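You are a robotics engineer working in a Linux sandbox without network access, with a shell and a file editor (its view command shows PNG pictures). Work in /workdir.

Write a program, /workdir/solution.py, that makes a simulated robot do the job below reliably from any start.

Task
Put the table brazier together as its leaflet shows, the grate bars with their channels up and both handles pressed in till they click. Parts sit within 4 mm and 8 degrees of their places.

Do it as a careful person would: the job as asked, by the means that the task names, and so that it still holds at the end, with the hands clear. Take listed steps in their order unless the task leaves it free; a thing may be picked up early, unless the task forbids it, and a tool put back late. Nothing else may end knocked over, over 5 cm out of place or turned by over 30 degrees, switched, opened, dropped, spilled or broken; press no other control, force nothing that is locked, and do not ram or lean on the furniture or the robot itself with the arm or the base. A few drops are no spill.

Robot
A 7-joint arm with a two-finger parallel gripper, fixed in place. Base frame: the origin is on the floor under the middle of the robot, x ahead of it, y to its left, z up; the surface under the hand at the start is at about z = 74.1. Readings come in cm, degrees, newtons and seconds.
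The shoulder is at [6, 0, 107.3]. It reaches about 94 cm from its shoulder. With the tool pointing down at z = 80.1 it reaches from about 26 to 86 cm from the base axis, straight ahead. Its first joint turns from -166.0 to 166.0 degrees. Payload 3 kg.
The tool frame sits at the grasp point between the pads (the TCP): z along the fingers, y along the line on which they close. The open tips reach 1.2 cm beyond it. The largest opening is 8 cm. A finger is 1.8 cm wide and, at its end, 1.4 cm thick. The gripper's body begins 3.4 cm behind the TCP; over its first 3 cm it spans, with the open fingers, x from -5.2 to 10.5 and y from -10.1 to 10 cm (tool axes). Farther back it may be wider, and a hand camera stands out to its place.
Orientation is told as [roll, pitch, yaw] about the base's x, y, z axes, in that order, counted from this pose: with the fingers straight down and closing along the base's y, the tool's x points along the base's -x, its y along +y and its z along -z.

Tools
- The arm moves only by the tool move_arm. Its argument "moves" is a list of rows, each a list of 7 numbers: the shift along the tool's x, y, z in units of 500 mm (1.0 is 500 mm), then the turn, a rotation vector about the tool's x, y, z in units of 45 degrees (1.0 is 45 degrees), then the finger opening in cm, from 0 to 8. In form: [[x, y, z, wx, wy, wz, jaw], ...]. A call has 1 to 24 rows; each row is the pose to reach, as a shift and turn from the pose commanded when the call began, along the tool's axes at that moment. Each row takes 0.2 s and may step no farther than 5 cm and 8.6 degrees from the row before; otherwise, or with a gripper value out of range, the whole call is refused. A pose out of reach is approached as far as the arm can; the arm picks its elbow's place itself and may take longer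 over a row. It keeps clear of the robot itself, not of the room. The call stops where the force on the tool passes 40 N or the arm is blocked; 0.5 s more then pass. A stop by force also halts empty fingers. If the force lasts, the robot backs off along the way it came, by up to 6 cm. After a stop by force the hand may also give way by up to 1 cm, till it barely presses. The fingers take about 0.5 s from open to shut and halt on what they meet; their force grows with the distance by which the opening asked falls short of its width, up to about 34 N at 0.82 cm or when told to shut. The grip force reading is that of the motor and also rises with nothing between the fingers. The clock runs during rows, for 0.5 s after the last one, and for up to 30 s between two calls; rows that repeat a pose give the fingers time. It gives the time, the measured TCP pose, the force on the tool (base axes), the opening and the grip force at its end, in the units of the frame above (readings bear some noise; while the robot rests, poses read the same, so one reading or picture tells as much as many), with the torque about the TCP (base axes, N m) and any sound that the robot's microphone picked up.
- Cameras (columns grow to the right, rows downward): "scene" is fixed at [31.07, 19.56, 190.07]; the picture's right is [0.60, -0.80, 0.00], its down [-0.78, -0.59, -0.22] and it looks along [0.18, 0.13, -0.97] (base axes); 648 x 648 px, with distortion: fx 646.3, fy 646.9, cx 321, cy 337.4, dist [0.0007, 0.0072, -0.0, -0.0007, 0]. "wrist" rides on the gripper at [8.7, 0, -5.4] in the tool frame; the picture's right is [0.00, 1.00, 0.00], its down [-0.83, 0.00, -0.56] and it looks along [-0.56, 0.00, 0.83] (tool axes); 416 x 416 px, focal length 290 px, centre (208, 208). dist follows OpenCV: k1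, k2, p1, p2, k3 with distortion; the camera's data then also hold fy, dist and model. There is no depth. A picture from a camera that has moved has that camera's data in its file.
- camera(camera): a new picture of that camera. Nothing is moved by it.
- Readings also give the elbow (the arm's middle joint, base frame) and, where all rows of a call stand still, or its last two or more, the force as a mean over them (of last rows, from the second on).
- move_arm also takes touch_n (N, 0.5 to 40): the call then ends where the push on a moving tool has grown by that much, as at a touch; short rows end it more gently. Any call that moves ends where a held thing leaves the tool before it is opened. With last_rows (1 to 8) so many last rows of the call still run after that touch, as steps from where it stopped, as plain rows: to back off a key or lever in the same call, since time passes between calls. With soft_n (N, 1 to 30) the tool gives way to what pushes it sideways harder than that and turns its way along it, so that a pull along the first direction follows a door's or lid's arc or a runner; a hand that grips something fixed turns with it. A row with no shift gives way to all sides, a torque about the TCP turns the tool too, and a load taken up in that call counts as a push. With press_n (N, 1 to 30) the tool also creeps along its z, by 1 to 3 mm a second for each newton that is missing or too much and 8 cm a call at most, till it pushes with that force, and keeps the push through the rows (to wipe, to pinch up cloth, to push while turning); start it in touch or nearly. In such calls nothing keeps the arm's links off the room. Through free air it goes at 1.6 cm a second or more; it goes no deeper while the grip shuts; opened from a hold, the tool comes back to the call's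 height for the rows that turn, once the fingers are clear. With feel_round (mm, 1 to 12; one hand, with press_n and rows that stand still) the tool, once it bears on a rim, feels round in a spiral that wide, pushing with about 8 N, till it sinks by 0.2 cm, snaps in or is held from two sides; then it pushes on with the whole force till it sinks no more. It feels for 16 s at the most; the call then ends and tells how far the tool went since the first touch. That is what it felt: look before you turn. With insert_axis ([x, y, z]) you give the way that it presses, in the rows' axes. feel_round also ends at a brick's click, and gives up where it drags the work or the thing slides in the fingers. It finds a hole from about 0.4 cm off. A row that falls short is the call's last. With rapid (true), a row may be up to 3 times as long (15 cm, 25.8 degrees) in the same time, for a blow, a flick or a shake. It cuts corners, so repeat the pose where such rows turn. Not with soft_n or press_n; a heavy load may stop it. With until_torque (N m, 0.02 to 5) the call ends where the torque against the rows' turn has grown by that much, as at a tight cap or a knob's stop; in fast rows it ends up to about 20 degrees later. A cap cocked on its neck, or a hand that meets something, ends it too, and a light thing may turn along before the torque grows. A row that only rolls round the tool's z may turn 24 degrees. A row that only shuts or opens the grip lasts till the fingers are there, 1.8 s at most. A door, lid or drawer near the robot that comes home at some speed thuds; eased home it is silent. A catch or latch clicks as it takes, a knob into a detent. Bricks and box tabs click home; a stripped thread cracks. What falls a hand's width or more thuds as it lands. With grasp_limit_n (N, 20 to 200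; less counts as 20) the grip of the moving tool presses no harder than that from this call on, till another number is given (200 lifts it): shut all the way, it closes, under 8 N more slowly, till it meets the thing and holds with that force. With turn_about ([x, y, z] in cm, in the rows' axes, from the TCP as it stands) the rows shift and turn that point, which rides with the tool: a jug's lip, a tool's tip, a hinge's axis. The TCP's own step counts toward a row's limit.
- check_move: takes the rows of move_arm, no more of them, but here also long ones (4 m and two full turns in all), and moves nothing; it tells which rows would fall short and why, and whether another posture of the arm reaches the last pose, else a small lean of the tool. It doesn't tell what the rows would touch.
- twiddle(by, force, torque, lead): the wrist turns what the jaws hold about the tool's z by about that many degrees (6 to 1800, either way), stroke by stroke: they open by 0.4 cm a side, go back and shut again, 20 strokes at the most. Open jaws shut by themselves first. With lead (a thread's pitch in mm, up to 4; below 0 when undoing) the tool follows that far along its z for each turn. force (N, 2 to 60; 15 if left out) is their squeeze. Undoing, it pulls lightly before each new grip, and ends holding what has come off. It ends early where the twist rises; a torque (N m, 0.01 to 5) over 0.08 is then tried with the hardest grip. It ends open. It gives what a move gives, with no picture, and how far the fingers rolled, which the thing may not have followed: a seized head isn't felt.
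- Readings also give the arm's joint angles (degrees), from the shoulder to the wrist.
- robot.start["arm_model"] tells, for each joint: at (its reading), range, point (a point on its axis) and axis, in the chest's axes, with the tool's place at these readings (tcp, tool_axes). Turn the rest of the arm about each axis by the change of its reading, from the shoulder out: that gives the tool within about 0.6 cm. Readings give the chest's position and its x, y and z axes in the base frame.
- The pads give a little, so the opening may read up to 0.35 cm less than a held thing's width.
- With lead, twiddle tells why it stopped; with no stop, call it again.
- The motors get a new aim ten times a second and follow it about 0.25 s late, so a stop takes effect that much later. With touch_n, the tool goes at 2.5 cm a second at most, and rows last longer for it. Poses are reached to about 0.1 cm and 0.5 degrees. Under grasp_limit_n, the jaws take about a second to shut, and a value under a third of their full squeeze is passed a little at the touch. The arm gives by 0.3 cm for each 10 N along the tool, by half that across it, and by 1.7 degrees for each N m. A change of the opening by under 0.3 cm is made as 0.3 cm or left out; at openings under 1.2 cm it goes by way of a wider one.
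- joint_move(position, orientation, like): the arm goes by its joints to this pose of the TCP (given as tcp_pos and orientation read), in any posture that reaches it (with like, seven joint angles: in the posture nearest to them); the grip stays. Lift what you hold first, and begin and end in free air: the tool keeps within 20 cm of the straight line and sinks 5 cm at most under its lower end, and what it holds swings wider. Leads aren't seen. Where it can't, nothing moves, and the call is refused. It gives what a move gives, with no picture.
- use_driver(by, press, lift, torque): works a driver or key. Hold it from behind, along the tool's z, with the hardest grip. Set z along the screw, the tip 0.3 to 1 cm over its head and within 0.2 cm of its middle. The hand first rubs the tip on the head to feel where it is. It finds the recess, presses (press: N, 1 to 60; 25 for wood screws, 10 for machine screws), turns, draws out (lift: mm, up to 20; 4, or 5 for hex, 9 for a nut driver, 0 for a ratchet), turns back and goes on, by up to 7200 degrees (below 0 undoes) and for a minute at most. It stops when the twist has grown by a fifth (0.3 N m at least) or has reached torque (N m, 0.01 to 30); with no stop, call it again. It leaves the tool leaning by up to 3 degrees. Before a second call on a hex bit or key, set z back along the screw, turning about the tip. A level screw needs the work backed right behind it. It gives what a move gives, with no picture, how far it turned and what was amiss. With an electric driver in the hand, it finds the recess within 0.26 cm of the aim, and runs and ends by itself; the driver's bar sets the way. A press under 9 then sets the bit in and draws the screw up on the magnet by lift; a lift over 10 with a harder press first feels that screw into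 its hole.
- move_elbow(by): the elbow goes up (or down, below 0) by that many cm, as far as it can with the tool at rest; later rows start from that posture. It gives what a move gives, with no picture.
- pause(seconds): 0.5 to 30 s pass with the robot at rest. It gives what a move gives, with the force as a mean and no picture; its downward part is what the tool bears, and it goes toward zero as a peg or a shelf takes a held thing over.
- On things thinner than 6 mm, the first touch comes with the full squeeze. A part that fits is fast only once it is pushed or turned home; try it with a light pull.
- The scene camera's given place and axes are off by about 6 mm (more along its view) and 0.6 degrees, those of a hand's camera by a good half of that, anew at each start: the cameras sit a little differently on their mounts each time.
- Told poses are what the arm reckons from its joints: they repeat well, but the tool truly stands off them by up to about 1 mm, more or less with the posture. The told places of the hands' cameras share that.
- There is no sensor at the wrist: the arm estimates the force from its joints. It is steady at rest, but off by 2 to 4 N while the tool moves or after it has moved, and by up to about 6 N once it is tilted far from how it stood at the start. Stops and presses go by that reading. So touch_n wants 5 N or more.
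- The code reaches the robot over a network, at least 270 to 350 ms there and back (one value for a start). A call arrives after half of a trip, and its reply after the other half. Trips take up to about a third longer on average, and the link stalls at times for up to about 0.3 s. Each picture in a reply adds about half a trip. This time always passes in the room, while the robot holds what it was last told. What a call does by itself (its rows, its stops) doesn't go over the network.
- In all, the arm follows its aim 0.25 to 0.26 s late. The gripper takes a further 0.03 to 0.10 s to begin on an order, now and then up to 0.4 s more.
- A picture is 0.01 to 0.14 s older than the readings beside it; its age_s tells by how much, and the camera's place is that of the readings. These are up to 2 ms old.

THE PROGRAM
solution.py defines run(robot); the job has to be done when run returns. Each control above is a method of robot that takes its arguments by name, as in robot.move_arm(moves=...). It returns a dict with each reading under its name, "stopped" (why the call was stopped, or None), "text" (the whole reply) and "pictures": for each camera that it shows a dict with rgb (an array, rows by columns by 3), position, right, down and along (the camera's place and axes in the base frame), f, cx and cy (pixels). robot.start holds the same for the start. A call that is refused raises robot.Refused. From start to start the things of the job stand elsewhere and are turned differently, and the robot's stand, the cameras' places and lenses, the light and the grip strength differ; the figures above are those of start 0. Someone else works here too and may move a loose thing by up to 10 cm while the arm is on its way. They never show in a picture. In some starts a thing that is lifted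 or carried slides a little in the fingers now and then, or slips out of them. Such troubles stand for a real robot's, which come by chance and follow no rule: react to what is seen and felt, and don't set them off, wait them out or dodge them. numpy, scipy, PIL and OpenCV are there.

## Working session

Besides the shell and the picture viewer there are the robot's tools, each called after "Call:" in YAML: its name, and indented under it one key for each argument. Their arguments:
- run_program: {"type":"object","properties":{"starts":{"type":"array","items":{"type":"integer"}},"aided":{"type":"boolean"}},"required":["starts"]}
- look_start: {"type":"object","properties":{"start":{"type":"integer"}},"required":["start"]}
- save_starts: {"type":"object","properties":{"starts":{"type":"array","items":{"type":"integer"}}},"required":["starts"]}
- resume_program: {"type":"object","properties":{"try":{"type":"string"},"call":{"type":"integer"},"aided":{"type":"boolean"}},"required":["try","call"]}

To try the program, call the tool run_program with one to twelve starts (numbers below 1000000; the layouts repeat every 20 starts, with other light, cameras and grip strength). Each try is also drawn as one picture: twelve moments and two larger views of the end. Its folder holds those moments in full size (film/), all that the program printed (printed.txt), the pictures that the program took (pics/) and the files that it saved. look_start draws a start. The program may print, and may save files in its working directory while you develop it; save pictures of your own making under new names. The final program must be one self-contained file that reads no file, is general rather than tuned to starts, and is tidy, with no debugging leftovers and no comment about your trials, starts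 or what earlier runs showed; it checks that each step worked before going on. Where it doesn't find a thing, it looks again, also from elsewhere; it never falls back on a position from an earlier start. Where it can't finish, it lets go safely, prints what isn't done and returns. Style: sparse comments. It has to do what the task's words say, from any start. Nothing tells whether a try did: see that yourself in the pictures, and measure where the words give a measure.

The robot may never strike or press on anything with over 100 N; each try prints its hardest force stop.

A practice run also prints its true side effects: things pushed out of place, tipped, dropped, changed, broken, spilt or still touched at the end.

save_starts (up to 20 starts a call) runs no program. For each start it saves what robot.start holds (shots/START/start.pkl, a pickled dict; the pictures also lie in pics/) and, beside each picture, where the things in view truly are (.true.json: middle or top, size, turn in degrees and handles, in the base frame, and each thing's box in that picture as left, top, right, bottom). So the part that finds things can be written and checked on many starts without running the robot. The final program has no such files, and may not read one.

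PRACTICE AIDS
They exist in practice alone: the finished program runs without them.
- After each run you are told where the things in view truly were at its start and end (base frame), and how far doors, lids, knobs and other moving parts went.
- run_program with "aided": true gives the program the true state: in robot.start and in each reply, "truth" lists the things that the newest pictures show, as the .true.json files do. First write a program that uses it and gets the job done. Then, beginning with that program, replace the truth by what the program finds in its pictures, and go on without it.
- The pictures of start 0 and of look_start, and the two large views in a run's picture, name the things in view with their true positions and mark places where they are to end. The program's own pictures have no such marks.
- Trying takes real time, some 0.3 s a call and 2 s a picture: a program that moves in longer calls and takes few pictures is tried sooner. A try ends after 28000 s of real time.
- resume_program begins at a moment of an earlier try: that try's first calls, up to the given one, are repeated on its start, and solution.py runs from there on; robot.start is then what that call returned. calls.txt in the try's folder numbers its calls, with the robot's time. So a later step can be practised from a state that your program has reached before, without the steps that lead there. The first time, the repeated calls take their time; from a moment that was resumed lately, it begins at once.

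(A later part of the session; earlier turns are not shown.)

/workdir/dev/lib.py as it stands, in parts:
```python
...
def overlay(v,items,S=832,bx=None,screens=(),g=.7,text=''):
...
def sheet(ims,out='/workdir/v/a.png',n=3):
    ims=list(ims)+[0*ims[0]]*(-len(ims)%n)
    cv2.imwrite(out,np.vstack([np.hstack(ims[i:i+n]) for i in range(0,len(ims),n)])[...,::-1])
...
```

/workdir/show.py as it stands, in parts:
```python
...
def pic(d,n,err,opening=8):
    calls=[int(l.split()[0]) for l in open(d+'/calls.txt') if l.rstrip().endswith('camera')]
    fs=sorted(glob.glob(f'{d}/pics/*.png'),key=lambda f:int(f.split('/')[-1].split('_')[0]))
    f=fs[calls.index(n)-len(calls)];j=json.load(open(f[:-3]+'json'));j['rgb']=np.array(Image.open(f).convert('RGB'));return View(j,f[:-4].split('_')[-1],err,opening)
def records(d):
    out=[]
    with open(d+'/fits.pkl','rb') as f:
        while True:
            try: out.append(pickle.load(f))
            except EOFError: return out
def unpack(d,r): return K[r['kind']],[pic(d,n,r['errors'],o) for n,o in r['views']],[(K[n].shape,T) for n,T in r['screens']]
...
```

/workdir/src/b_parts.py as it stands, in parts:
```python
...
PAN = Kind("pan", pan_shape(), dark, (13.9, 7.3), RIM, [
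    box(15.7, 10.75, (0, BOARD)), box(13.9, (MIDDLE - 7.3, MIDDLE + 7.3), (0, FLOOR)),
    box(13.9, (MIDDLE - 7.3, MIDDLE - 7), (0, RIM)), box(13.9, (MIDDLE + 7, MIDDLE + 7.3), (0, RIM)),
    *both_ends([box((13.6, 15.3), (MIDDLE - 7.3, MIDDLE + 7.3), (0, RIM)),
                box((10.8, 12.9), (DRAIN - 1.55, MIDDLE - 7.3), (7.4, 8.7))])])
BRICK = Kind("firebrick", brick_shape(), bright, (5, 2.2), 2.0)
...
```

```bash
cd /workdir && cat src/g_job.py; cat build.py ed.py dev/log.py sm.py lg.sh
```

```text
# ---------------------------------------------------------------- the job

KIT = {BRICK: 4, POT: 1, GUTTER: 1, COMB: 2, BAR: 9, HANDLE: 2}
STANDING = {BAR: 2.1}


class Job:
    def __init__(self, robot):
        self.robot, self.arm = robot, Arm(robot)
        self.errors = {"scene": np.eye(4), "wrist": np.eye(4)}
        self.places = places()
        self.bench = self.held = self.hold = self.last_seen = None

    # -- looking

    def look(self):
        picture = self.robot.camera(camera="wrist")["pictures"]["wrist"]
        return View(picture, "wrist", self.errors, self.arm.opening)

    def look_from(self, pose):
        if self.bench:
            self.travel(self.within_reach(pose), 8)
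        else:
            self.arm.follow(pose, jaw=8)
        return self.look()

    def within_reach(self, pose):
        for _ in range(40):
            if stretch(pose) > REACH - 1.5:
                pose = shift(*unit(SHOULDER[:2] - pose[:2, 3])) @ pose
            elif min(self.bench.room(pose, 8)) < 1 and pose[2, 3] < self.bench.frame[2, 3] + CEILING - 1:
                pose = above(pose, 1)
            else:
                break
        return pose

    def overview(self, heading, offsets=(30, 0, -30)):
        side = 1 if azimuth(self.arm.pose[:3, 3]) > heading else -1
        headings = [heading + side * a for a in offsets]
        targets = [carry(level([*SHOULDER[:2], BENCH_GUESS], a), [55, 0, 0]) for a in headings]
        return [self.look_from(looking(target, a, 28, 50)) for target, a in zip(targets, headings)]

    def prepare(self):
        scene = View(self.robot.start["pictures"]["scene"], "scene", self.errors)
        heading = azimuth(seen_spot(scene, BENCH_GUESS))
        for offsets in ((30, 0, -30), (-45, -15, 15, 45), (70, 55, -55, -70)):
            wide = self.overview(heading, offsets)
            find_fingers(wide)
            quality, pan = find_pan(wide, BENCH_GUESS)
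            log("pan", quality, untwist(pan))  #dev
            if quality > 0.38:
                break
        else:
            raise Mishap("the pan was not found")
        self.bench = Bench(pan, find_leaflets(wide, pan))
        side = np.sign(carry(inv(pan), self.arm.pose[:3, 3])[0])
        stations = [((32 * side, -8, 0), 0, 10, 30), ((7 * side, 0, 7), 0, 25, 22), ((7, 0, 7), -65, 25, 22),
                    ((0, -17, 0), 0, 12, 30), ((-7 * side, 0, 7), 0, 25, 22), ((-32 * side, -8, 0), 0, 10, 30),
                    ((-30 * side, -7, 0), 90, 20, 30), ((-7, 0, 7), 90, 35, 22), ((7, 0, 7), 90, 5, 22),
                    ((30 * side, -7, 0), 90, 20, 30)]
        close, survey = [], []
        for target, yaw, slant, distance in stations:
            view = self.look_from(looking(carry(pan, target), yaw_of(pan) + 90 + yaw, slant, distance))
            (close if target[2] else survey).append(view)
        standing = [1, 1, 1, 0.01, 0.01, 2]
        pan = fit(PAN, pan, wide + close, standing, spreads=(5, 3))
        pan = calibrate(PAN, pan, wide + close, standing, [0.5] * 6)
        log("calibrated", untwist(self.errors["wrist"]), untwist(pan), support(PAN, pan, close))  #dev
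        self.bench = Bench(pan, find_leaflets(wide, pan))
        self.take_stock(KIT, wide + survey)
        self.bench.rails = [Part(RAILS, p.pose) for p in self.bench.parts if p.kind is BAR]

    def take_stock(self, kinds, views):
        """Adds the parts of these kinds that the pictures show and that aren't known yet."""
        bench, found = self.bench, []

        def wanted(T):
            beside = (abs((inv(bench.pan.pose) @ T)[:2, 3]) > (15.7, 11.5)).any()
            return beside and bench.before_leaflets(T[:3, 3]) > 1

        for kind in kinds:
            frame = above(bench.frame, STANDING.get(kind, TRAY))
            screens = [(PAN.shape, bench.pan.pose)]
            found += [(q, kind, T) for q, T in find_parts(kind, views, frame, KIT[kind], screens, wanted)]
        for quality, kind, T in sorted(found, key=lambda f: -f[0]):
            taken = any(max(overlap(kind, T, p.kind, p.pose), overlap(p.kind, p.pose, kind, T)) > 0.3
                        for p in bench.parts)
            if quality > 0.22 and not taken and sum(p.kind is kind for p in bench.parts) < KIT[kind]:
                bench.parts.append(Part(kind, T))
                log("stock", kind.name, quality, untwist(inv(bench.frame) @ T)[:3], tilt_of(T))  #dev

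    def lose(self, part):
        self.bench.parts.remove(part)
        self.last_seen = part.pose[:3, 3]
        raise Mishap(f"the {part.kind.name} is not where it was")

    def loose(self, kind):
        parts = [p for p in self.bench.parts if p.kind is kind and not p.place]
        return sorted(parts, key=lambda p: np.linalg.norm(p.pose[:2, 3] - SHOULDER[:2]))

    def seek(self, kind):
        """Looks for a missing part, first round where it was last seen, then all over the bench."""
        frame = self.bench.frame
        spots = list(carry(frame, [[32, -8, 0], [0, -17, 0], [-32, -8, 0]]))
        if self.last_seen is not None:
            spots.sort(key=lambda s: np.linalg.norm(s - self.last_seen))
            spots.insert(0, np.r_[self.last_seen[:2], frame[2, 3]])
        views = []
        for spot in spots:
            views += [self.look_from(looking(spot, yaw_of(frame) + yaw, slant, 30))
                      for yaw, slant in ((90, 15), (180, 20))]
            self.take_stock([kind], views)
            if sum(p.kind is kind for p in self.bench.parts) == KIT[kind]:
                return

    def refit(self, part, views, sigma=(1, 1, 0.5, 5, 3, 3)):
        screens = self.bench.screens(part)
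        before = part.pose  #dev
        T = search(part.kind, part.pose, views, grid((0.8, 0.1), (0.4, 0.05), (0.2, 0.1)), 3, screens)
        part.pose = fit(part.kind, T, views, sigma, screens, (4, 2.5, 1.5, 1))
        quality = support(part.kind, part.pose, views[-1:], screens)
        log_fit("refit", part, before, views, screens)  #dev
        return quality

    # -- moving

    def travel(self, target, jaw=None):
        """Goes to the target no higher than it takes to clear everything."""
        arm, bench = self.arm, self.bench
        jaw = arm.jaw if jaw is None else jaw
        openings = {arm.opening} if self.held or abs(jaw - arm.opening) < 0.5 else {arm.opening, jaw}
        top = bench.frame[2, 3] + CEILING

        def free(T):
            gaps = [min(bench.room(T, opening, self.held)) for opening in openings]
            if self.held:
                gaps.append(bench.distances(carry(T @ self.hold, self.held.kind.shape.points), self.held).min())
            return min(gaps) > 1.0

        change = untwist(inv(arm.aim) @ target)
        shares = np.linspace(0, 1, int(np.linalg.norm(change[:3]) / 2 + np.linalg.norm(change[3:]) / 10) + 3)
        for height in [*np.arange(min(arm.aim[2, 3], target[2, 3]), top, 1.5), top]:
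            start, end = (above(T, max(0, height - T[2, 3])) for T in (arm.aim, target))
            if all(free(T) for T in between(start, end, shares)):
                break
        start = above(start, min(0, top - start[2, 3]))
        if jaw != arm.jaw and start[2, 3] > arm.aim[2, 3]:
            arm.follow(start)
        way = [T for T, other in ((start, arm.aim), (end, target)) if abs(T[2, 3] - other[2, 3]) > 0.2]
        arm.follow(*way, target, jaw=jaw)

    # -- taking

    def pick(self, part, goal):
        arm, bench, kind = self.arm, self.bench, part.kind
        cost, grip = bench.plan(part, goal)
        if grip is None:
            raise Mishap(f"no way to take the {kind.name}")
        tool, opening, way = bench.easiest(bench.picks(part, grip), part)[1]
        log("plan", cost, untwist(grip @ DOWN), "lean", tilt_of(tool @ DOWN), "wrist", wrist_turn(tool), stretch(tool), opening, np.array(bench.room(tool, opening, part)))  #dev
        heading = level(part.pose[:3, 3], yaw_of(tool @ DOWN))
        aside = -4 * np.sign(heading[:2, 1] @ heading[:2, 3])
        views = [self.look_from(heading @ shift(min(0, 6 - kind.half[0]), aside, kind.height + 8) @ DOWN)]
        if self.refit(part, views, (1, 1, 0.03, 2, 0.2, 3)) < 0.3:
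            self.lose(part)
        clear = kind.height - HANDLING[kind].tip + 0.5
        for again in (True, False):
            found = bench.easiest(bench.picks(part, grip), part)[1]
            if found is None:
                raise Mishap(f"no way to take the {kind.name}")
            tool, opening, way = found
            if again:
                self.travel(shift(*(clear + 1.5) * way) @ tool, max(opening, 4))
                views.append(self.look())
                if self.refit(part, views) < 0.3:
                    self.lose(part)
        near = shift(*clear * way) @ tool
        if abs(untwist(inv(arm.aim) @ near)[3:]).max() > 8:
            self.travel(above(near, 1.5))
        arm.follow(near, jaw=opening)
        if arm.feel(tool, 2.0, 7) and arm.pose[2, 3] > tool[2, 3] + 0.25:
            arm.follow(near)
            raise Mishap(f"a finger met something beside the {kind.name}")
        arm.grip(0)
        if abs(arm.opening - 0.1 - 2 * kind.half[1]) > 0.35:
            arm.grip(opening)
            arm.follow(near)
            raise Mishap(f"the {kind.name} is not properly between the fingers")
        self.held, self.hold = part, self.squared(kind, inv(arm.pose) @ part.pose)
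        arm.follow(above(arm.aim, 3), pace=1.0)
        if abs(self.hold[1, 2]) > 0.06:
            self.check_hold()

    @staticmethod
    def squared(kind, hold):
        """A part's pose in the tool's frame once the pads lie flat on it, its x away from the camera."""
        waist = GRIP if kind is HANDLE else (inv(hold)[2, 3] - 1.2 + kind.height) / 2
        x, _, z = carry(hold, [0, 0, waist])
        up = (DOWN @ hold)[:3, 2]
        roll = -np.degrees(np.arcsin(up[1]))
        return shift(x, 0, z) @ DOWN @ turn(y=np.degrees(np.arctan2(up[0], up[2]))) @ turn(x=roll) @ shift(z=-waist)

    # -- putting

    def check_hold(self):
        """Finds how the part sits in the fingers."""
        part, kind, view = self.held, self.held.kind, self.look()
        before = view.tool @ self.hold
        waist = GRIP if kind is HANDLE else (inv(self.hold)[2, 3] - 1.2 + kind.height) / 2
        askew = np.degrees(np.arcsin(self.hold[1, 2]))
        if kind is HANDLE:
            rolls, sigma = range(-10, 11, 2), [0.5, 0.05, 0.1, 3, 3, 0.3]
        elif self.arm.opening > 2 * kind.half[1] + 0.03:
            rolls, sigma = np.linspace(0, askew, int(abs(askew) / 4) + 1), [0.5, 0.05, 0.1, 3, 3, 0.3]
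        else:
            rolls, sigma = [askew], [0.5, 0.01, 0.1, 0.1, 3, 0.1]
        starts = [before @ rolled(roll, waist) for roll in rolls]
        starts.append(search(kind, starts[len(starts) // 2], [view], grid((1.5, 0.1), 0, (0.8, 0.1), 0, (10, 1)), 3))
        fits = [fit(kind, T, [view], sigma, (), (4, 2.5, 1.5)) for T in starts]
        part.pose = max(fits, key=lambda T: support(kind, T, [view]))
        log_fit("hold", part, before, [view], ())  #dev
        self.hold = inv(view.tool) @ part.pose
        return view

    def check_pan(self, view):
        pan = self.bench.pan
        screens = self.bench.screens(pan)
        before = pan.pose  #dev
        pan.pose = fit(PAN, pan.pose, [view], [0.03, 0.03, 0.001, 0.001, 0.001, 0.05], screens, (2, 1.3))
        log_fit("pan", pan, before, [view], screens)  #dev

    def put(self, place):
        arm, bench, part = self.arm, self.bench, self.held
        kind, depth = part.kind, HANDLING[part.kind].depth
        goal = bench.pan.pose @ place.pose
        found = bench.easiest(bench.puts(part, goal, inv(self.hold)), part)[1]
        if found is None:
            raise Mishap(f"no way to set down the {kind.name}")
        seat = inv(bench.pan.pose) @ found[0] @ self.hold
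        log("put", untwist(inv(place.pose) @ seat), np.array(bench.room(*found[:2], part)), stretch(found[0]), wrist_turn(found[0]))  #dev
        self.travel(above(found[0], depth + 1.2))
        for nudge in ((0, 0), (0.12, 0), (-0.12, 0), (0, 0.12), (0, -0.12)):
            self.check_pan(self.check_hold())
            tool = bench.pan.pose @ seat @ shift(*nudge) @ inv(self.hold)
            near = above(tool, depth + 0.3)
            arm.follow(above(near, 0.4))
            arm.follow(near)
            arm.feel(above(tool, -0.2), 1.2, 6)
            high = arm.pose[2, 3] - tool[2, 3]
            log("seated", high, arm.force)  #dev
            if high < {HANDLE: 1.5, BAR: 0.7}.get(kind, 0.3):
                break
            arm.follow(above(near, 0.5), pace=1.0)
        else:
            raise Mishap(f"the {kind.name} does not go in")
        part.pose, self.held = bench.pan.pose @ place.pose, None
        arm.send([above(arm.pose, 0.03)])
        arm.grip(2 * kind.half[1] + {BAR: 0.15, BRICK: 0.25}.get(kind, 0.4))
        arm.follow(above(arm.aim, 2.5), pace=0.6)

    def check_place(self, part, place):
        kind, goal = part.kind, self.bench.pan.pose @ place.pose
        heading = level(goal[:3, 3], yaw_of(self.arm.aim @ DOWN))
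        aside = -3 * np.sign(heading[:2, 1] @ heading[:2, 3]) * (kind in (COMB, HANDLE))
        view = self.look_from(heading @ shift(min(0, 7 - kind.half[0]), aside, kind.height + 6) @ DOWN)
        quality = self.refit(part, [view], (1, 1, 1 if kind is HANDLE else 0.03, 2, 0.2, 3))
        off = untwist(inv(goal) @ part.pose)
        log("placed", place.name, quality, off)  #dev
        part.place = place

    def press(self, part):
        arm = self.arm
        tool = level(carry(part.pose, [0, 0, HANDLE.height + 1.2]), yaw_of(arm.aim @ DOWN)) @ DOWN
        self.travel(above(tool, 2), 0.0)
        arm.feel(above(tool, -1), 1.2, 6)
        for _ in range(10):
            arm.send([above(arm.aim, -0.1), above(arm.aim, -0.2)], press_n=30)
            if arm.force[2] > 27:
                break
        arm.follow(above(tool, 3), pace=1.0)

    def fill(self, place):
        bench, kind = self.bench, place.kind
        log("=====", place.name)  #dev
        for _ in range(4):
            try:
                if sum(p.kind is kind for p in bench.parts) < KIT[kind]:
                    self.seek(kind)
                part = self.loose(kind)[0]
                self.pick(part, bench.pan.pose @ place.pose)
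                self.put(place)
            except IndexError:
                return
            except Mishap as mishap:
                log("MISHAP", mishap)  #dev
                if self.held and self.arm.opening < 0.2:
                    bench.parts.remove(self.held)
                    self.held, self.last_seen = None, self.arm.pose[:3, 3]
                if self.held:
                    raise
                continue
            if kind is HANDLE:
                self.press(part)
            self.check_place(part, place)
            return


def run(robot):
    robot = Spy(robot)  #dev
    job = Job(robot)
    if not restore(job):  #dev
        job.prepare()
    for place in job.places:
        if not any(p.place is place for p in job.bench.parts):
            save_state(job)  #dev
            job.fill(place)
            log_truth(job)  #dev
import glob,sys,re
# build.py dev|final [extra files...]
mode=sys.argv[1]
text=''.join(open(f).read() for f in sorted(glob.glob('/workdir/src/*.py')))
if mode=='final': text=''.join(l for l in text.splitlines(True) if not l.rstrip().endswith('#dev'))
else:
    text+=open('/workdir/dev/log.py').read()
    for f in sys.argv[2:]:
        if ':' in f:
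            import pickle,base64
            d,n=f.split(':');fh=open(glob.glob('/workdir/runs/'+d)[0]+'/states.pkl','rb');S=[]
            while True:
                try: S.append(pickle.load(fh))
                except EOFError: break
            st=[s for s in S if s['n']<=int(n)][-1];print('resume at call',st['n'],'placed',sum(p[2] is not None for p in st['parts']))
            text+='RESUME=%r\n'%base64.b64encode(pickle.dumps(st))
        else: text+=open(f).read()
compile(text,'s','exec')
open('/workdir/solution.py','w').write(text);print(len(text.splitlines()),'lines')
def edit(path,*pairs):
    path='/workdir/src/'+path if '/' not in path else path
    s=open(path).read()
    for a,b in zip(pairs[::2],pairs[1::2]):
        assert s.count(a)==1,(s.count(a),a)
        s=s.replace(a,b)
    open(path,'w').write(s)
def block(path,start,end,new):
    path='/workdir/src/'+path if '/' not in path else path
    s=open(path).read();i=s.index(start);j=s.index(end,i+1) if end else len(s)
    open(path,'w').write(s[:i]+new+s[j:])


import pickle, time
np.set_printoptions(precision=2, suppress=True, linewidth=220)
def log(*a):
    with open("log.txt", "a") as f:
        print(*[round(float(x), 2) if isinstance(x, (float, np.floating)) else x for x in a], file=f)
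def log_move(arm, n, miss, options):
    r = arm.reading
    extra = {k: r[k] for k in r if k not in ("text", "time", "tcp_pos", "orientation", "force", "torque", "opening", "grip_force", "joint angles", "elbow", "chest position", "chest axes", "mean force", "truth", "pictures", "stopped") and "joints allow" not in k}
    log("   mv#%d t%.1f n%d" % (SPY["spy"].n, r["time"], n), np.array(r["tcp_pos"]), np.array(r["orientation"]), "miss", miss, "F", arm.force.round(1), "M", np.array(r["torque"]), "jaw", arm.jaw, r["opening"], r["grip_force"], "q", np.array(r["joint angles"]).round().astype(int), "el", round(r["elbow"][2]), options or "", (r["stopped"] or "")[:70], str({k: v for k, v in extra.items() if not k.startswith("stopped in")} or ""))
SPY = {}
class Spy:
    def __init__(s, robot):
        s.r = robot; s.start = robot.start; s.Refused = robot.Refused; s.n = 0; s.truth = robot.start.get("truth"); SPY["spy"] = s; s.last = None
    def __getattr__(s, name):
        def call(**k):
            s.n += 1
            r = getattr(s.r, name)(**k)
            if r.get("truth"): s.truth = r["truth"]
            for c, p in (r.get("pictures") or {}).items(): SPY[tuple(np.round(p["position"], 2))] = s.n
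            return r
        return call
def number(v): return SPY.get(tuple(np.round(v.told[:3, 3], 2)), 0)
def log_fit(tag, part, before, views, screens):
    spy = SPY["spy"]; c = carry(part.pose, [0, 0, part.kind.height / 2])
    tr = [t for t in spy.truth or [] if part.kind.name.split()[-1] in t["name"]]
    t = min(tr, key=lambda t: np.linalg.norm(c - t["centre"])) if tr else None
    log(" #%d" % spy.n, tag, part.kind.name, "moved", untwist(inv(before) @ part.pose), "support", np.array([support(part.kind, part.pose, [v], screens) for v in views]),
        *(("err", part.pose[:3, :3].T @ (c - t["centre"]), "tilt", tilt_of(part.pose), t["tilt"]) if t else ()))
    with open("fits.pkl", "ab") as f:
        names = {id(k.shape): k.name for k in (PAN, *KIT)}
        pickle.dump(dict(n=spy.n, tag=tag, kind=part.kind.name, before=before, pose=part.pose, views=[(number(v), v.opening) for v in views], errors=dict(views[0].errors), screens=[(names[id(s)], T) for s, T in screens], truth=t), f)
def log_truth(job):
    tr = SPY["spy"].truth
    if tr:
        P = inv(job.bench.pan.pose)
        log("TRUTH", *["%s%s t%d" % (t["name"].split()[-1], carry(P, t["centre"]), t["tilt"]) for t in tr if abs(carry(P, t["centre"])[0]) < 16 and abs(carry(P, t["centre"])[1]) < 11])
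RESUME = None
def save_state(job):
    b = job.bench
    with open("states.pkl", "ab") as f:
        pickle.dump(dict(n=SPY["spy"].n, errors=job.errors, frame=b.frame, pan=b.pan.pose, leaflets=b.leaflets, rails=[(p.kind.name, p.pose) for p in b.rails], jaw=job.arm.jaw, last_seen=job.last_seen,
                         parts=[(p.kind.name, p.pose, p.place and p.place.name) for p in b.parts]), f)
def restore(job):
    if not RESUME: return False
    import base64
    st = pickle.loads(base64.b64decode(RESUME)); K = {k.name: k for k in globals().values() if isinstance(k, Kind)}
    SPY["spy"].n = st["n"]; job.errors.update(st["errors"]); b = job.bench = Bench(st["frame"], st["leaflets"]); b.pan.pose = st["pan"]
    b.rails = [Part(K[n], T) for n, T in st["rails"]]; job.arm.jaw = st["jaw"]; job.last_seen = st["last_seen"]
    for n, T, place in st["parts"]:
        b.parts.append(Part(K[n], T)); b.parts[-1].place = next((p for p in job.places if p.name == place), None)
    return True
import sys,glob,re
import numpy as np
for d in sorted(glob.glob('/workdir/runs/'+sys.argv[1])):
    out=[];cur=''
    for l in open(d+'/log.txt'):
        if l.startswith('====='): cur=l[6:].strip().replace('grate ','').replace('fire','').replace('grease ','')
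        m=re.search(r'#(\d+)',l)
        if m: n=m.group(1)
        if l.startswith('MISHAP'): out.append(f'{cur}#{n}: {l[7:50].strip()}')
        if ' hold ' in l:
            v=np.array(re.search(r'moved \[(.*?)\]',l).group(1).split(),float)
            if abs(v[0])>.3 or abs(v[2])>.25 or abs(v[4])>2.5: out.append(f'{cur}#{n}: slide {v[0]:.1f},{v[2]:.1f},{v[4]:.0f}')
        if l.startswith('seated') and float(l.split()[1])>.3: out.append(f'{cur}#{n}: high {l.split()[1]}')
        if l.startswith('placed'):
            v=np.array(re.search(r'\[(.*?)\]',l).group(1).split(),float)
            if np.linalg.norm(v[:3])>.25 or abs(v[3:5]).max()>3: out.append(f'{cur}#{n}: off {v[:4].round(1).tolist()}')
        if 'heard' in l: out.append(f'{cur}#{n}: '+l.split("heard':")[-1].strip()[:20])
        if l.startswith('NOTE'): out.append(f'{cur}#{n}: {l[5:70].strip()}')
    print(d.split('/')[-1],'|','; '.join(out))
#!/bin/bash
# lg.sh run from to [m]
f=$(ls -d /workdir/runs/$1)/log.txt
if [ -z "$4" ]; then sed -n "/===== $2/,/===== $3/p" $f | grep -v "mv#\|cand\| pan pan\|TRUTH" | sed 's/  */ /g; s/\[ /[/g' | cut -c1-150
else sed -n "/===== $2/,/===== $3/p" $f | grep -v "cand\|TRUTH" | sed 's/ q \[.*el [0-9]*//; s/  */ /g; s/\[ /[/g; s/the force on the tool changed by as much as was ask.*/touch/' | cut -c1-220; fi
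```

```bash
cd /workdir && cat t22.py show.py dev/lib.py; ls runs | tail -40; ls runs/016*; cat t11.py
```

```text
import sys;A=sys.argv[1:];sys.argv=sys.argv[:1]
src=open('show.py').read().split("if __name__")[0];exec(src)
def track(kind,T,view,screens,pen):
    tool=view.tool;pinch=tool@shift(z=0.5)
    slides=pinch@shift(z=.45)@grid((0.3,0.1),0,(0.55,0.08),0,(9,1))@inv(pinch)@T
    starts=[T,search(kind,T,[view],inv(T)@slides,3,screens)]+[pinch@shift(z=z)@inv(pinch)@T for z in(.3,.6)]
    fits=[fit(kind,S,[view],[.15,.01,.15,.1,2,.1],screens,(4,2.5,1.5)) for S in starts]
    def merit(S):
        d=untwist(inv(pinch)@S@inv(T)@pinch)
        return support(kind,S,[view],screens)-pen*(abs(d[0])*3+abs(d[2])+3*max(0,-d[2])+abs(d[4])/8)
    return max(fits,key=merit)
rng=np.random.default_rng(0);res={}
for d in sorted(glob.glob('/workdir/runs/01[345]*')):
    R=records(d);last=None;cnt={}
    for r in R:
        if r['tag']=='refit': last=None
        if r['tag']=='hold' and last is None and r['kind']!='handle' and any(x['n']==r['n'] and x['tag']=='pan' for x in R):
            last=r;k,vs,_=unpack(d,r);v=vs[0];P=[x for x in R if x['n']==r['n'] and x['tag']=='pan'][0]['pose'];sc=[(PAN.shape,P)]
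            cnt[k]=cnt.get(k,0)+1
            if cnt[k]>3 or v.opening>2*k.half[1]+.03: continue
            cue=k.cue;line=''
            for c in(cue,None):
                k.cue=c;pinch=v.tool@shift(z=.5);D=lambda S,T:untwist(inv(pinch)@S@inv(T)@pinch)[[0,2,4]]
                T=track(k,r['before'],v,sc,.02);e=[D(track(k,pinch@shift(rng.normal()*.08,0,-z)@turn(y=a)@inv(pinch)@T,v,sc,.02),T) for z,a in((.5,0),(.3,-4),(.7,4))]
                line+=' | %s %.2f err %s'%(D(T,r['before']),support(k,T,[v],sc),abs(np.array(e)).max(0))
                res.setdefault((k.name,c is None),[]).append(np.r_[abs(D(T,r['before'])),abs(np.array(e)).max(0)])
            k.cue=cue
            if max((res[(k.name,b)][-1]/[.12,.2,1.5,.1,.15,1.5]).max() for b in(False,True))>1: print(d[14:],r['n'],k.name[-5:],line)
for k,v in res.items(): print(k,len(v),np.mean(v,0))
exec(open('/workdir/dev/lib.py').read())
from PIL import Image
K={k.name:k for k in (PAN,*KIT)}
def pic(d,n,err,opening=8):
    calls=[int(l.split()[0]) for l in open(d+'/calls.txt') if l.rstrip().endswith('camera')]
    fs=sorted(glob.glob(f'{d}/pics/*.png'),key=lambda f:int(f.split('/')[-1].split('_')[0]))
    f=fs[calls.index(n)-len(calls)];j=json.load(open(f[:-3]+'json'));j['rgb']=np.array(Image.open(f).convert('RGB'));return View(j,f[:-4].split('_')[-1],err,opening)
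def records(d):
    out=[]
    with open(d+'/fits.pkl','rb') as f:
        while True:
            try: out.append(pickle.load(f))
            except EOFError: return out
def unpack(d,r): return K[r['kind']],[pic(d,n,r['errors'],o) for n,o in r['views']],[(K[n].shape,T) for n,T in r['screens']]
if __name__=='__main__':
    ims=[]
    for a in sys.argv[1:]:
        if '_' in a: d=glob.glob('/workdir/runs/'+a)[0];R=records(d);continue
        a=str(max(int(l.split()[0]) for l in open(d+'/calls.txt') if l.rstrip().endswith('camera') and int(l.split()[0])<=int(a)));rs=[r for r in R if r['n']==int(a)]
        if not rs: ims.append(overlay(pic(d,int(a),R[0]['errors']),[],416,text=a));continue
        k,vs,sc=unpack(d,rs[-1])
        ims.append(overlay(vs[-1],[(K[r['kind']].shape,r['pose'],(0,255,0) if r['tag']!='pan' else (255,0,255)) for r in rs],416,text=a))
    sheet(ims,n=min(3,len(ims)))
import glob,pickle,json,sys,time
for f in sorted(glob.glob('/workdir/src/*.py')): exec(compile(open(f).read(),f,'exec'))
np.set_printoptions(precision=2,suppress=True,linewidth=200)
def truth(s):
    seen={}
    for c in('scene','wrist'):
        for t in json.load(open(f'/workdir/shots/{s}/pics/000_{c}.true.json'))['things']: seen[(t['name'],tuple(t['centre']))]=t
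    return list(seen.values())
def overlay(v,items,S=832,bx=None,screens=(),g=.7,text=''):
    x0,y0,w=bx or (0,0,v.size[0]);k=S/w
    im=cv2.resize((255*(v.rgb[y0:y0+w,x0:x0+w]/255.)**g).astype(np.uint8),(S,S),interpolation=cv2.INTER_CUBIC)
    for it in items:
        e=Edges(v,it[0],it[1],[s for s in screens if s[1] is not it[1]])
        if len(e):
            for p in e.trace(it[1])[1]: cv2.circle(im,tuple(int(x) for x in ((p+.5-[x0,y0])*k-.5)*16),14,it[2] if len(it)>2 else (0,255,0),-1,cv2.LINE_AA,4)
    cv2.putText(im,text,(4,16),0,.55,(255,255,0),2)
    return im
def sheet(ims,out='/workdir/v/a.png',n=3):
    ims=list(ims)+[0*ims[0]]*(-len(ims)%n)
    cv2.imwrite(out,np.vstack([np.hstack(ims[i:i+n]) for i in range(0,len(ims),n)])[...,::-1])
def log(*a): print(*[round(float(x), 2) if isinstance(x, (float, np.floating)) else x for x in a])
def load(d):
    st,pics=pickle.load(open(f'/workdir/{d}/pics.pkl','rb'));err={'scene':np.eye(4),'wrist':np.eye(4)};V={};tr={}
    for tag,cam,p,o,t in pics:
        V.setdefault(tag,[]).append(View(p,cam,err,o))
        for x in t or []: tr[(x['name'],tuple(x['centre']))]=x
    return st,V,err,list(tr.values())
002_start2
003_start2
004_start2
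005_start2
007_start25
007_start7
008_start0
008_start10
008_start21
008_start34
008_start36
008_start37
008_start6
008_start9
009_start7
010_start7
011_start2
011_start25
012_start2
013_start2
014_start2
015_start25
015_start40
015_start41
015_start43
015_start44
015_start46
015_start48
015_start7
016_start25
calls.txt
film
film.png
log.txt
printed.txt
solution.py
exec(open('dev/lib.py').read())
import os
cal=pickle.load(open('dev/cal.pkl','rb'))
def log(*a): pass
stock=pickle.load(open('dev/stock.pkl','rb')) if os.path.exists('dev/stock.pkl') else {}
K={k.name:k for k in KIT}
for d in sorted(cal):
    if sys.argv[1:] and d.split('start')[1] not in sys.argv[1:]: continue
    st,V,err,tr=load(d);T,e=cal[d];err.update(e);t0=time.time()
    j=Job.__new__(Job);b=j.bench=Bench(T,find_leaflets(V['over'],T))
    if d not in stock:
        j.take_stock(KIT,V['over']+V['survey']);stock[d]=[(p.kind.name,p.pose) for p in b.parts];pickle.dump(stock,open('dev/stock.pkl','wb'))
    b.parts=[Part(K[n],P) for n,P in stock[d]]
    print(d,len(b.parts))
    for pl in places():
        loose=[p for p in b.parts if p.kind is pl.kind and not p.place]
        if not loose: print('   missing',pl.name);continue
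        part=min(loose,key=lambda p:np.linalg.norm(p.pose[:2,3]-SHOULDER[:2]));t0=time.time()
        c,g=b.plan(part,T@pl.pose)
        if g is None: print('   ',pl.name,'NONE',b.plan(part,None)[0])
        else:
            c1,(tool,o,w)=b.easiest(b.picks(part,g),part);c2,(t2,o2,_)=b.easiest(b.puts(part,T@pl.pose,g),part)
            if c1>4 or sys.argv[1:]: print('   ',pl.name,'%.1f+%.1f'%(c1,c2),'spot %.1f pitch %.0f'%tuple(untwist(g@DOWN)[[0,4]]),'roll %.0f wr %.0f st %.1f'%(np.degrees(np.arcsin(tool[2,1])),wrist_turn(tool),stretch(tool)),np.array(b.room(tool,o,part)),'| roll %.0f wr %.0f st %.1f'%(np.degrees(np.arcsin(t2[2,1])),wrist_turn(t2),stretch(t2)),np.array(b.room(t2,o2,part)),'%.1fs'%(time.time()-t0))
        part.pose=T@pl.pose;part.place=pl
```

View /workdir/start0/pics/000_scene.png

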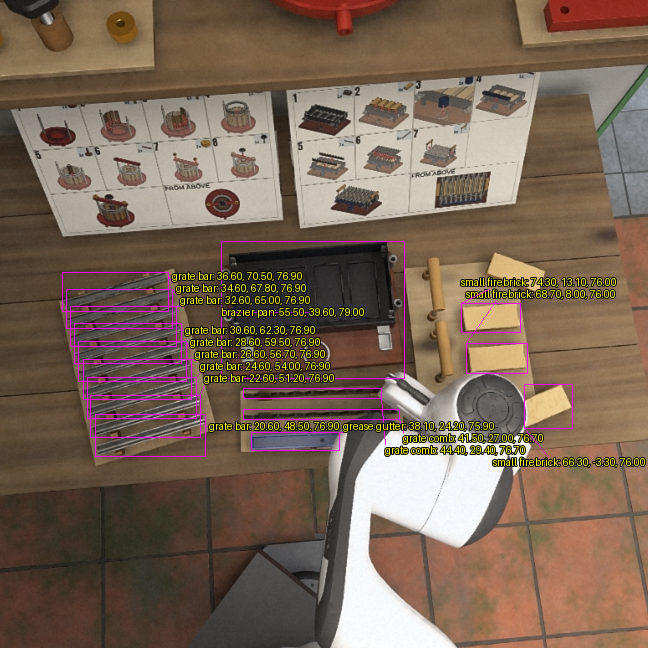

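View /workdir/runs/015_start44/film.png

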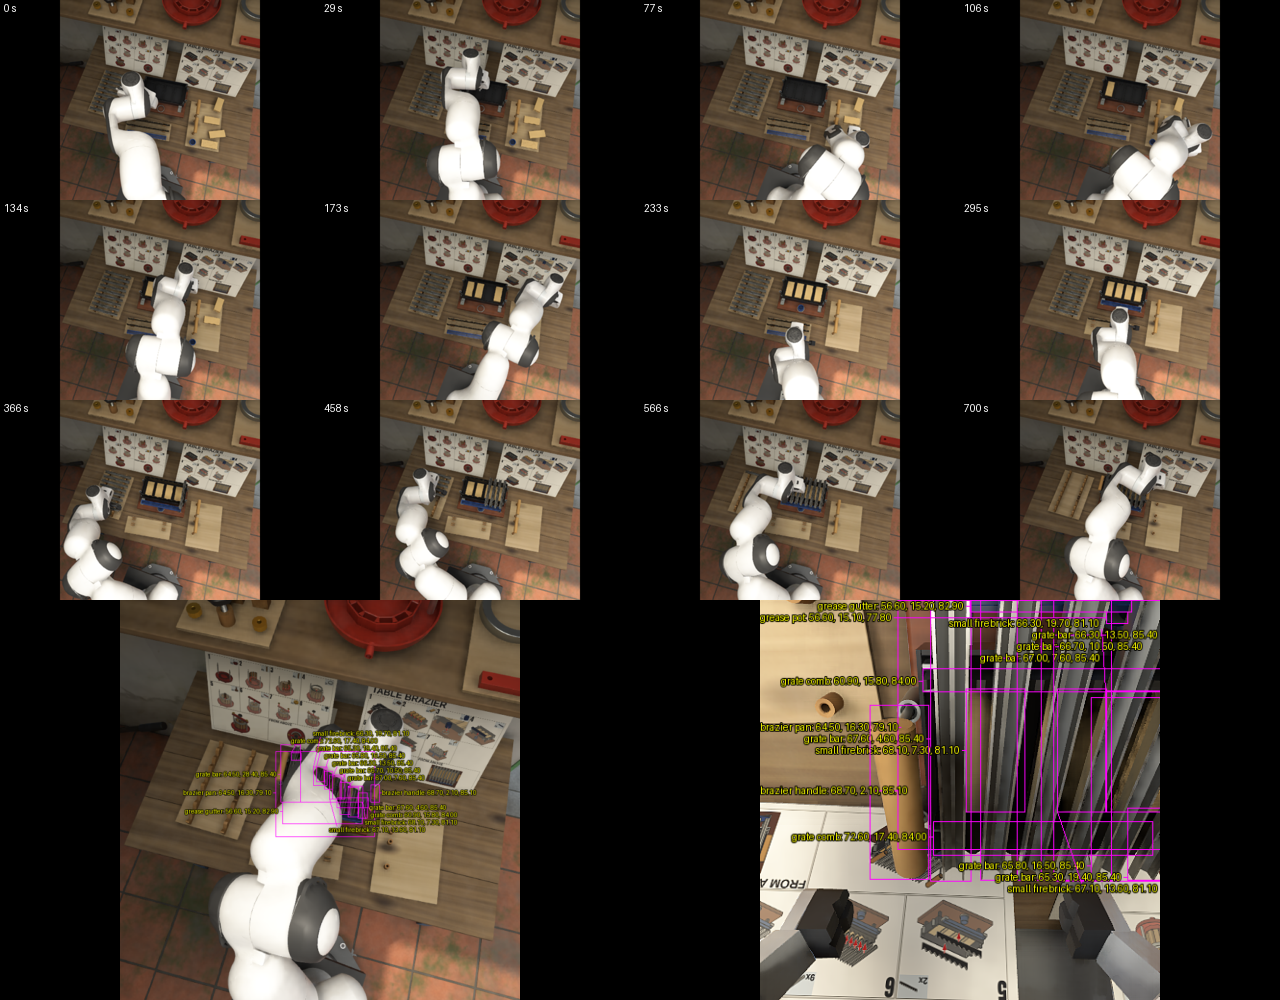

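```bash
cd /workdir && python3 sm.py '015*'; cat runs/015_start44/printed.txt | head -20; grep -h "left the" runs/*/log.txt | cut -c1-330
```

```text
015_start25 | pot#115: high 0.6; pot#120: high 0.82; pot#125: high 0.62; pot#130: high 0.68; pot#135: high 0.78; pot#136: the grease pot does not go in
015_start40 | brick 1#36: slide 0.1,-0.5,-0; brick 2#53: the part slipped out of the fingers; brick 4#103: slide -0.0,-0.3,3; brick 4#105: slide 0.0,0.1,-3; pot#127: high 0.55; pot#132: high 0.63; comb 1#171: slide 0.4,0.8,12; comb 1#174: high 1.28; comb 1#176: slide 0.9,-0.7,6; comb 1#179: high 1.97; comb 1#181: slide -0.9,-0.8,5; comb 1#184: high 1.26; comb 1#186: slide 1.1,-0.7,5; comb 1#189: high 1.27; comb 1#194: high 1.76; comb 1#195: the comb does not go in
015_start41 | pot#115: high 0.52; pot#120: high 0.71; pot#125: high 0.55; pot#130: high 0.6; pot#135: high 0.68; pot#136: the grease pot does not go in
015_start43 | brick 1#30: the firebrick is not where it was; brick 4#94: the firebrick is not where it was; brick 4#102: the firebrick is not where it was; brick 4#110: the firebrick is not where it was; brick 4#118: the firebrick is not where it was; pot#121: the grease pot is not where it was; pot#137: slide -1.1,-0.7,-8; pot#145: off [-0.4, -0.0, -0.2, -0.0]; comb 1#181: off [0.2, 0.6, 0.2, 1.0]; comb 2#200: off [0.1, -0.6, -0.2, -2.6]; bar 9#359: high 0.7; bar 9#364: high 0.74; bar 9#369: high 0.82; handle 1#381: the handle is not where it was; handle 1#406: 'snap'}; handle 2#410: no way to take the handle; handle 2#410: no way to take the handle; handle 2#410: no way to take the handle; handle 2#410: no way to take the handle
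015_start44 | comb 1#154: off [0.1, 0.6, 0.2, 1.7]; comb 2#173: off [-0.5, -0.6, -0.2, -1.9]; bar 9#328: slide -0.4,0.4,3; bar 9#331: high 0.82; bar 9#341: off [0.4, 0.0, -0.0, 0.0]; handle 1#362: 'snap'}; handle 2#386: 'snap'}
015_start46 | brick 3#71: a finger met something beside the firebrick; brick 3#79: a finger met something beside the firebrick; brick 3#87: a finger met something beside the firebrick; brick 3#95: a finger met something beside the firebrick; brick 4#103: a finger met something beside the firebrick; brick 4#111: a finger met something beside the firebrick; brick 4#119: a finger met something beside the firebrick; brick 4#127: a finger met something beside the firebrick; pot#140: slide 1.5,0.9,6; pot#141: a move was stopped: stopped in row 4: the f
015_start48 | pot#110: slide 1.7,0.7,10; pot#111: a move was stopped: stopped in row 4: the f
015_start7 | brick 1#36: slide -0.0,-0.5,0; gutter#128: slide -0.0,-0.3,2; gutter#131: high 0.41; gutter#136: high 0.35; gutter#146: off [0.4, -0.0, 0.2, 0.6]; comb 1#156: the part slipped out of the fingers; comb 1#166: the comb is not where it was; comb 1#181: slide 1.3,0.3,11; comb 1#184: high 1.21; comb 1#186: slide 1.0,-0.8,10; comb 1#189: high 1.35; comb 1#194: high 1.37; comb 1#199: high 1.35; comb 1#201: slide -0.3,-0.8,4; comb 1#204: high 1.48; comb 1#205: the comb does not go in
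   mv#73 t146.5 n22 [59.27 -2.03 88.51] [-0.1  0.2 48.1] miss [  3.27 -19.75  -2.89   0.16   0.17 -41.68] F [ 1.1 -3.  -1.1] M [0.3  0.02 0.  ] jaw 0.0 0.0 22.7 q [ 14  15 -16 131   7  35 -55] el 136  stopped in row 12: the held thing left the tool; the commanded pose is 
   mv#90 t174.8 n6 [ 75.07 -35.36  79.76] [-4.4  0.  78.6] miss [ 0.04 -0.04  0.09  0.1   0.1  -0.03] F [-0.2 -2.3  0.2] M [ 0.3   0.01 -0.2 ] jaw 0.0 0.0 21.2 q [ -34   60   10   66  -10   50 -102] el 116  stopped in row 6: the held thing left the tool; the commanded pose is  
MISHAP a move was stopped: stopped in row 6: the held thing left the tool; the commanded pose is now the measured one
   mv#53 t113.7 n6 [68.64  7.98 80.03] [  0.   -0.1 132.3] miss [-0.    0.03  0.33 -0.08  0.13 -0.17] F [ 0.5  0.3 -1.5] M [-0.07  0.15  0.02] jaw 0.0 0.0 23.8 q [ -10   39   18  108  -19   37 -113] el 127  stopped in row 5: the held thing left the tool; the commanded pose is  
   mv#156 t290.1 n13 [57.97 13.57 90.37] [-5.  -1.5 95.8] miss [-0.39  8.8  -0.43  4.94  0.82  0.23] F [-0.5 -1.9  0.6] M [ 0.1  -0.09  0.07] jaw 0.0 0.0 22.5 q [  92   52  -80  128   67   58 -124] el 126  stopped in row 10: the held thing left the tool; the commanded pose is 
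```

```bash
cd /workdir && ./lg.sh 015_start46 "firebrick 3" "firebrick 4" m | head -14; grep stock runs/015_start46/log.txt | grep -v bar; python3 show.py 015_start46 65 68 8
```

```text
===== firebrick 3
plan 0.23 [0. 0. 2.2 0. -0. 0. ] lean 0.06 wrist 56.88 60.17 5.6 [0.39 3.34]
 mv#65 t138.0 n18 [68.35 -15.39 84.84] [0. 0. 88.6] miss [-0.05 0.05 -0.07 0. 0. 0.12] F [0.6 -1.1 2.2] M [0.11 0.22 -0.04] jaw 8.0 7.98 0.0 
 #66 refit firebrick moved [-0.08 0.24 -0.22 5.15 0.13 -0.43] support [0.6] err [-0.04 0.04 -0.16] tilt 5.14 0
 mv#67 t140.3 n4 [72.22 -15.39 79.73] [-3.8 0.2 88.1] miss [-0.06 0.03 -0. -0.2 0.29 0.18] F [0.7 -0.2 0. ] M [-0.02 0.14 -0.17] jaw 5.6 5.57 0.1 
 #68 refit firebrick moved [-0.02 -0.22 0.16 -5.99 0.77 0.64] support [0.56 0.65] err [-0.04 -0.08 -0.02] tilt 1.18 0
 mv#69 t142.6 n4 [72.44 -15.5 78.38] [0. -0.8 89.1] miss [0.03 -0.01 0. -0. 0.03 -0.14] F [1.6 0.8 2.1] M [-0.18 0.04 0.02] jaw 5.6 5.57 0.0 
 mv#70 t144.2 n4 [72.51 -15.49 77.97] [-0.1 -0.8 89.1] miss [0. -0.08 -1.09 0.1 0.03 -0.14] F [0.4 0.6 1.1] M [-0.04 -0.1 0.11] jaw 5.6 5.57 0.0 {'touch_n': 7} stopped in row 4: touch
 mv#71 t145.2 n1 [72.34 -15.49 78.34] [0. -0.8 88.7] miss [0.02 0.09 0.04 0. 0.03 0.26] F [1.5 -0.2 -1.6] M [0.08 0.15 -0.03] jaw 5.6 5.57 0.0 
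MISHAP a finger met something beside the firebrick
plan 0.3 [0. 0. 2.2 0. -0. 0. ] lean 0.83 wrist 57.07 60.26 5.6 [0.38 3.23]
 mv#72 t147.2 n4 [72.33 -15.47 79.87] [-0.1 -0.8 88.7] miss [-0.01 0.06 -0.01 0.1 0.01 0.13] F [2.1 0.2 -0.4] M [-0.02 0.24 -0.12] jaw 5.6 5.57 0.0 
 mv#73 t148.8 n4 [68.42 -15.4 84.69] [-0.1 -0.1 89.2] miss [0.03 -0.01 -0.01 0.1 -0.1 -0.24] F [1.6 -1.1 -1.1] M [0.12 0.17 -0.17] jaw 8.0 7.98 0.0 
 #74 refit firebrick moved [-0.05 0.25 -0.23 6.58 0.07 -0.22] support [0.63] err [-0.09 0.03 -0.26] tilt 5.8 0
stock firebrick 0.69 [ 38.91 -12.99   0.95] 4.88
stock grease pot 0.64 [ 20.96 -13.06   0.99] 0.34
stock gutter 0.59 [  0.76 -24.32   0.93] 0.73
stock firebrick 0.57 [34.9  -4.64  0.91] 0.13
stock firebrick 0.52 [34.51  2.95  0.95] 0.07
stock comb 0.5 [  0.64 -19.85   0.98] 0.56
stock comb 0.46 [  0.56 -16.05   1.  ] 0.85
stock handle 0.39 [24.33  7.31  0.88] 4.78
stock handle 0.39 [24.9  -3.91  0.91] 4.5
stock firebrick 0.36 [32.48 10.53  0.94] 3.15
```

View /workdir/v/a.png

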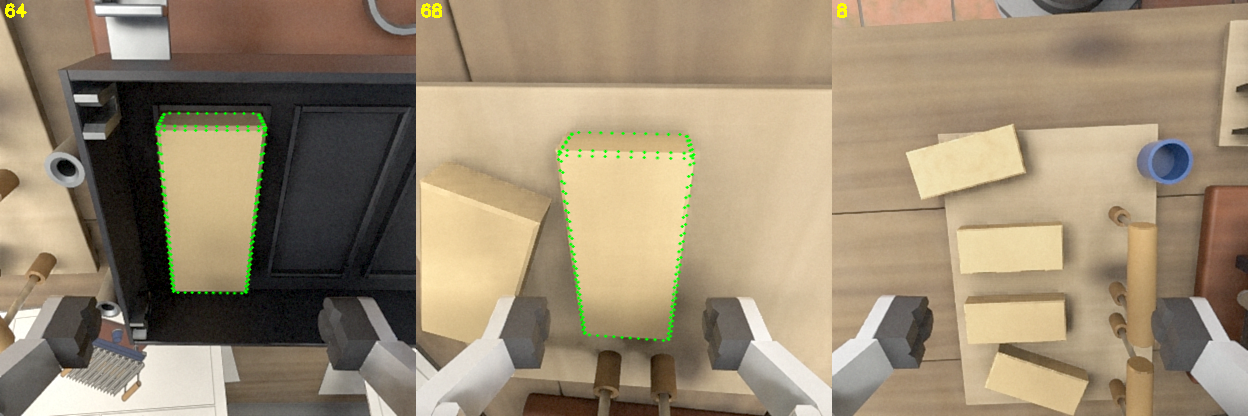

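```bash
cd /workdir && cat > t23.py <<'E'
import sys;A=sys.argv[1:];sys.argv=sys.argv[:1]
exec(open('show.py').read().split("if __name__")[0])
d=glob.glob('runs/015_start46')[0];R=records(d);ims=[]
for n in(66,68):
    r=[r for r in R if r['n']==n][0];k,vs,sc=unpack(d,r)
    ims.append(overlay(vs[-1],[(k.shape,r['pose'])]+[(s,T,(255,0,0)) for s,T in sc if s is not PAN.shape],416))
v=pic(d,8,r['errors']);ims.append(overlay(v,[(s,T,(255,0,0)) for s,T in sc if s is BRICK.shape],416,bx=(100,216,200)))
sheet(ims)
E
python3 t23.py
```

```text
(no output)
```

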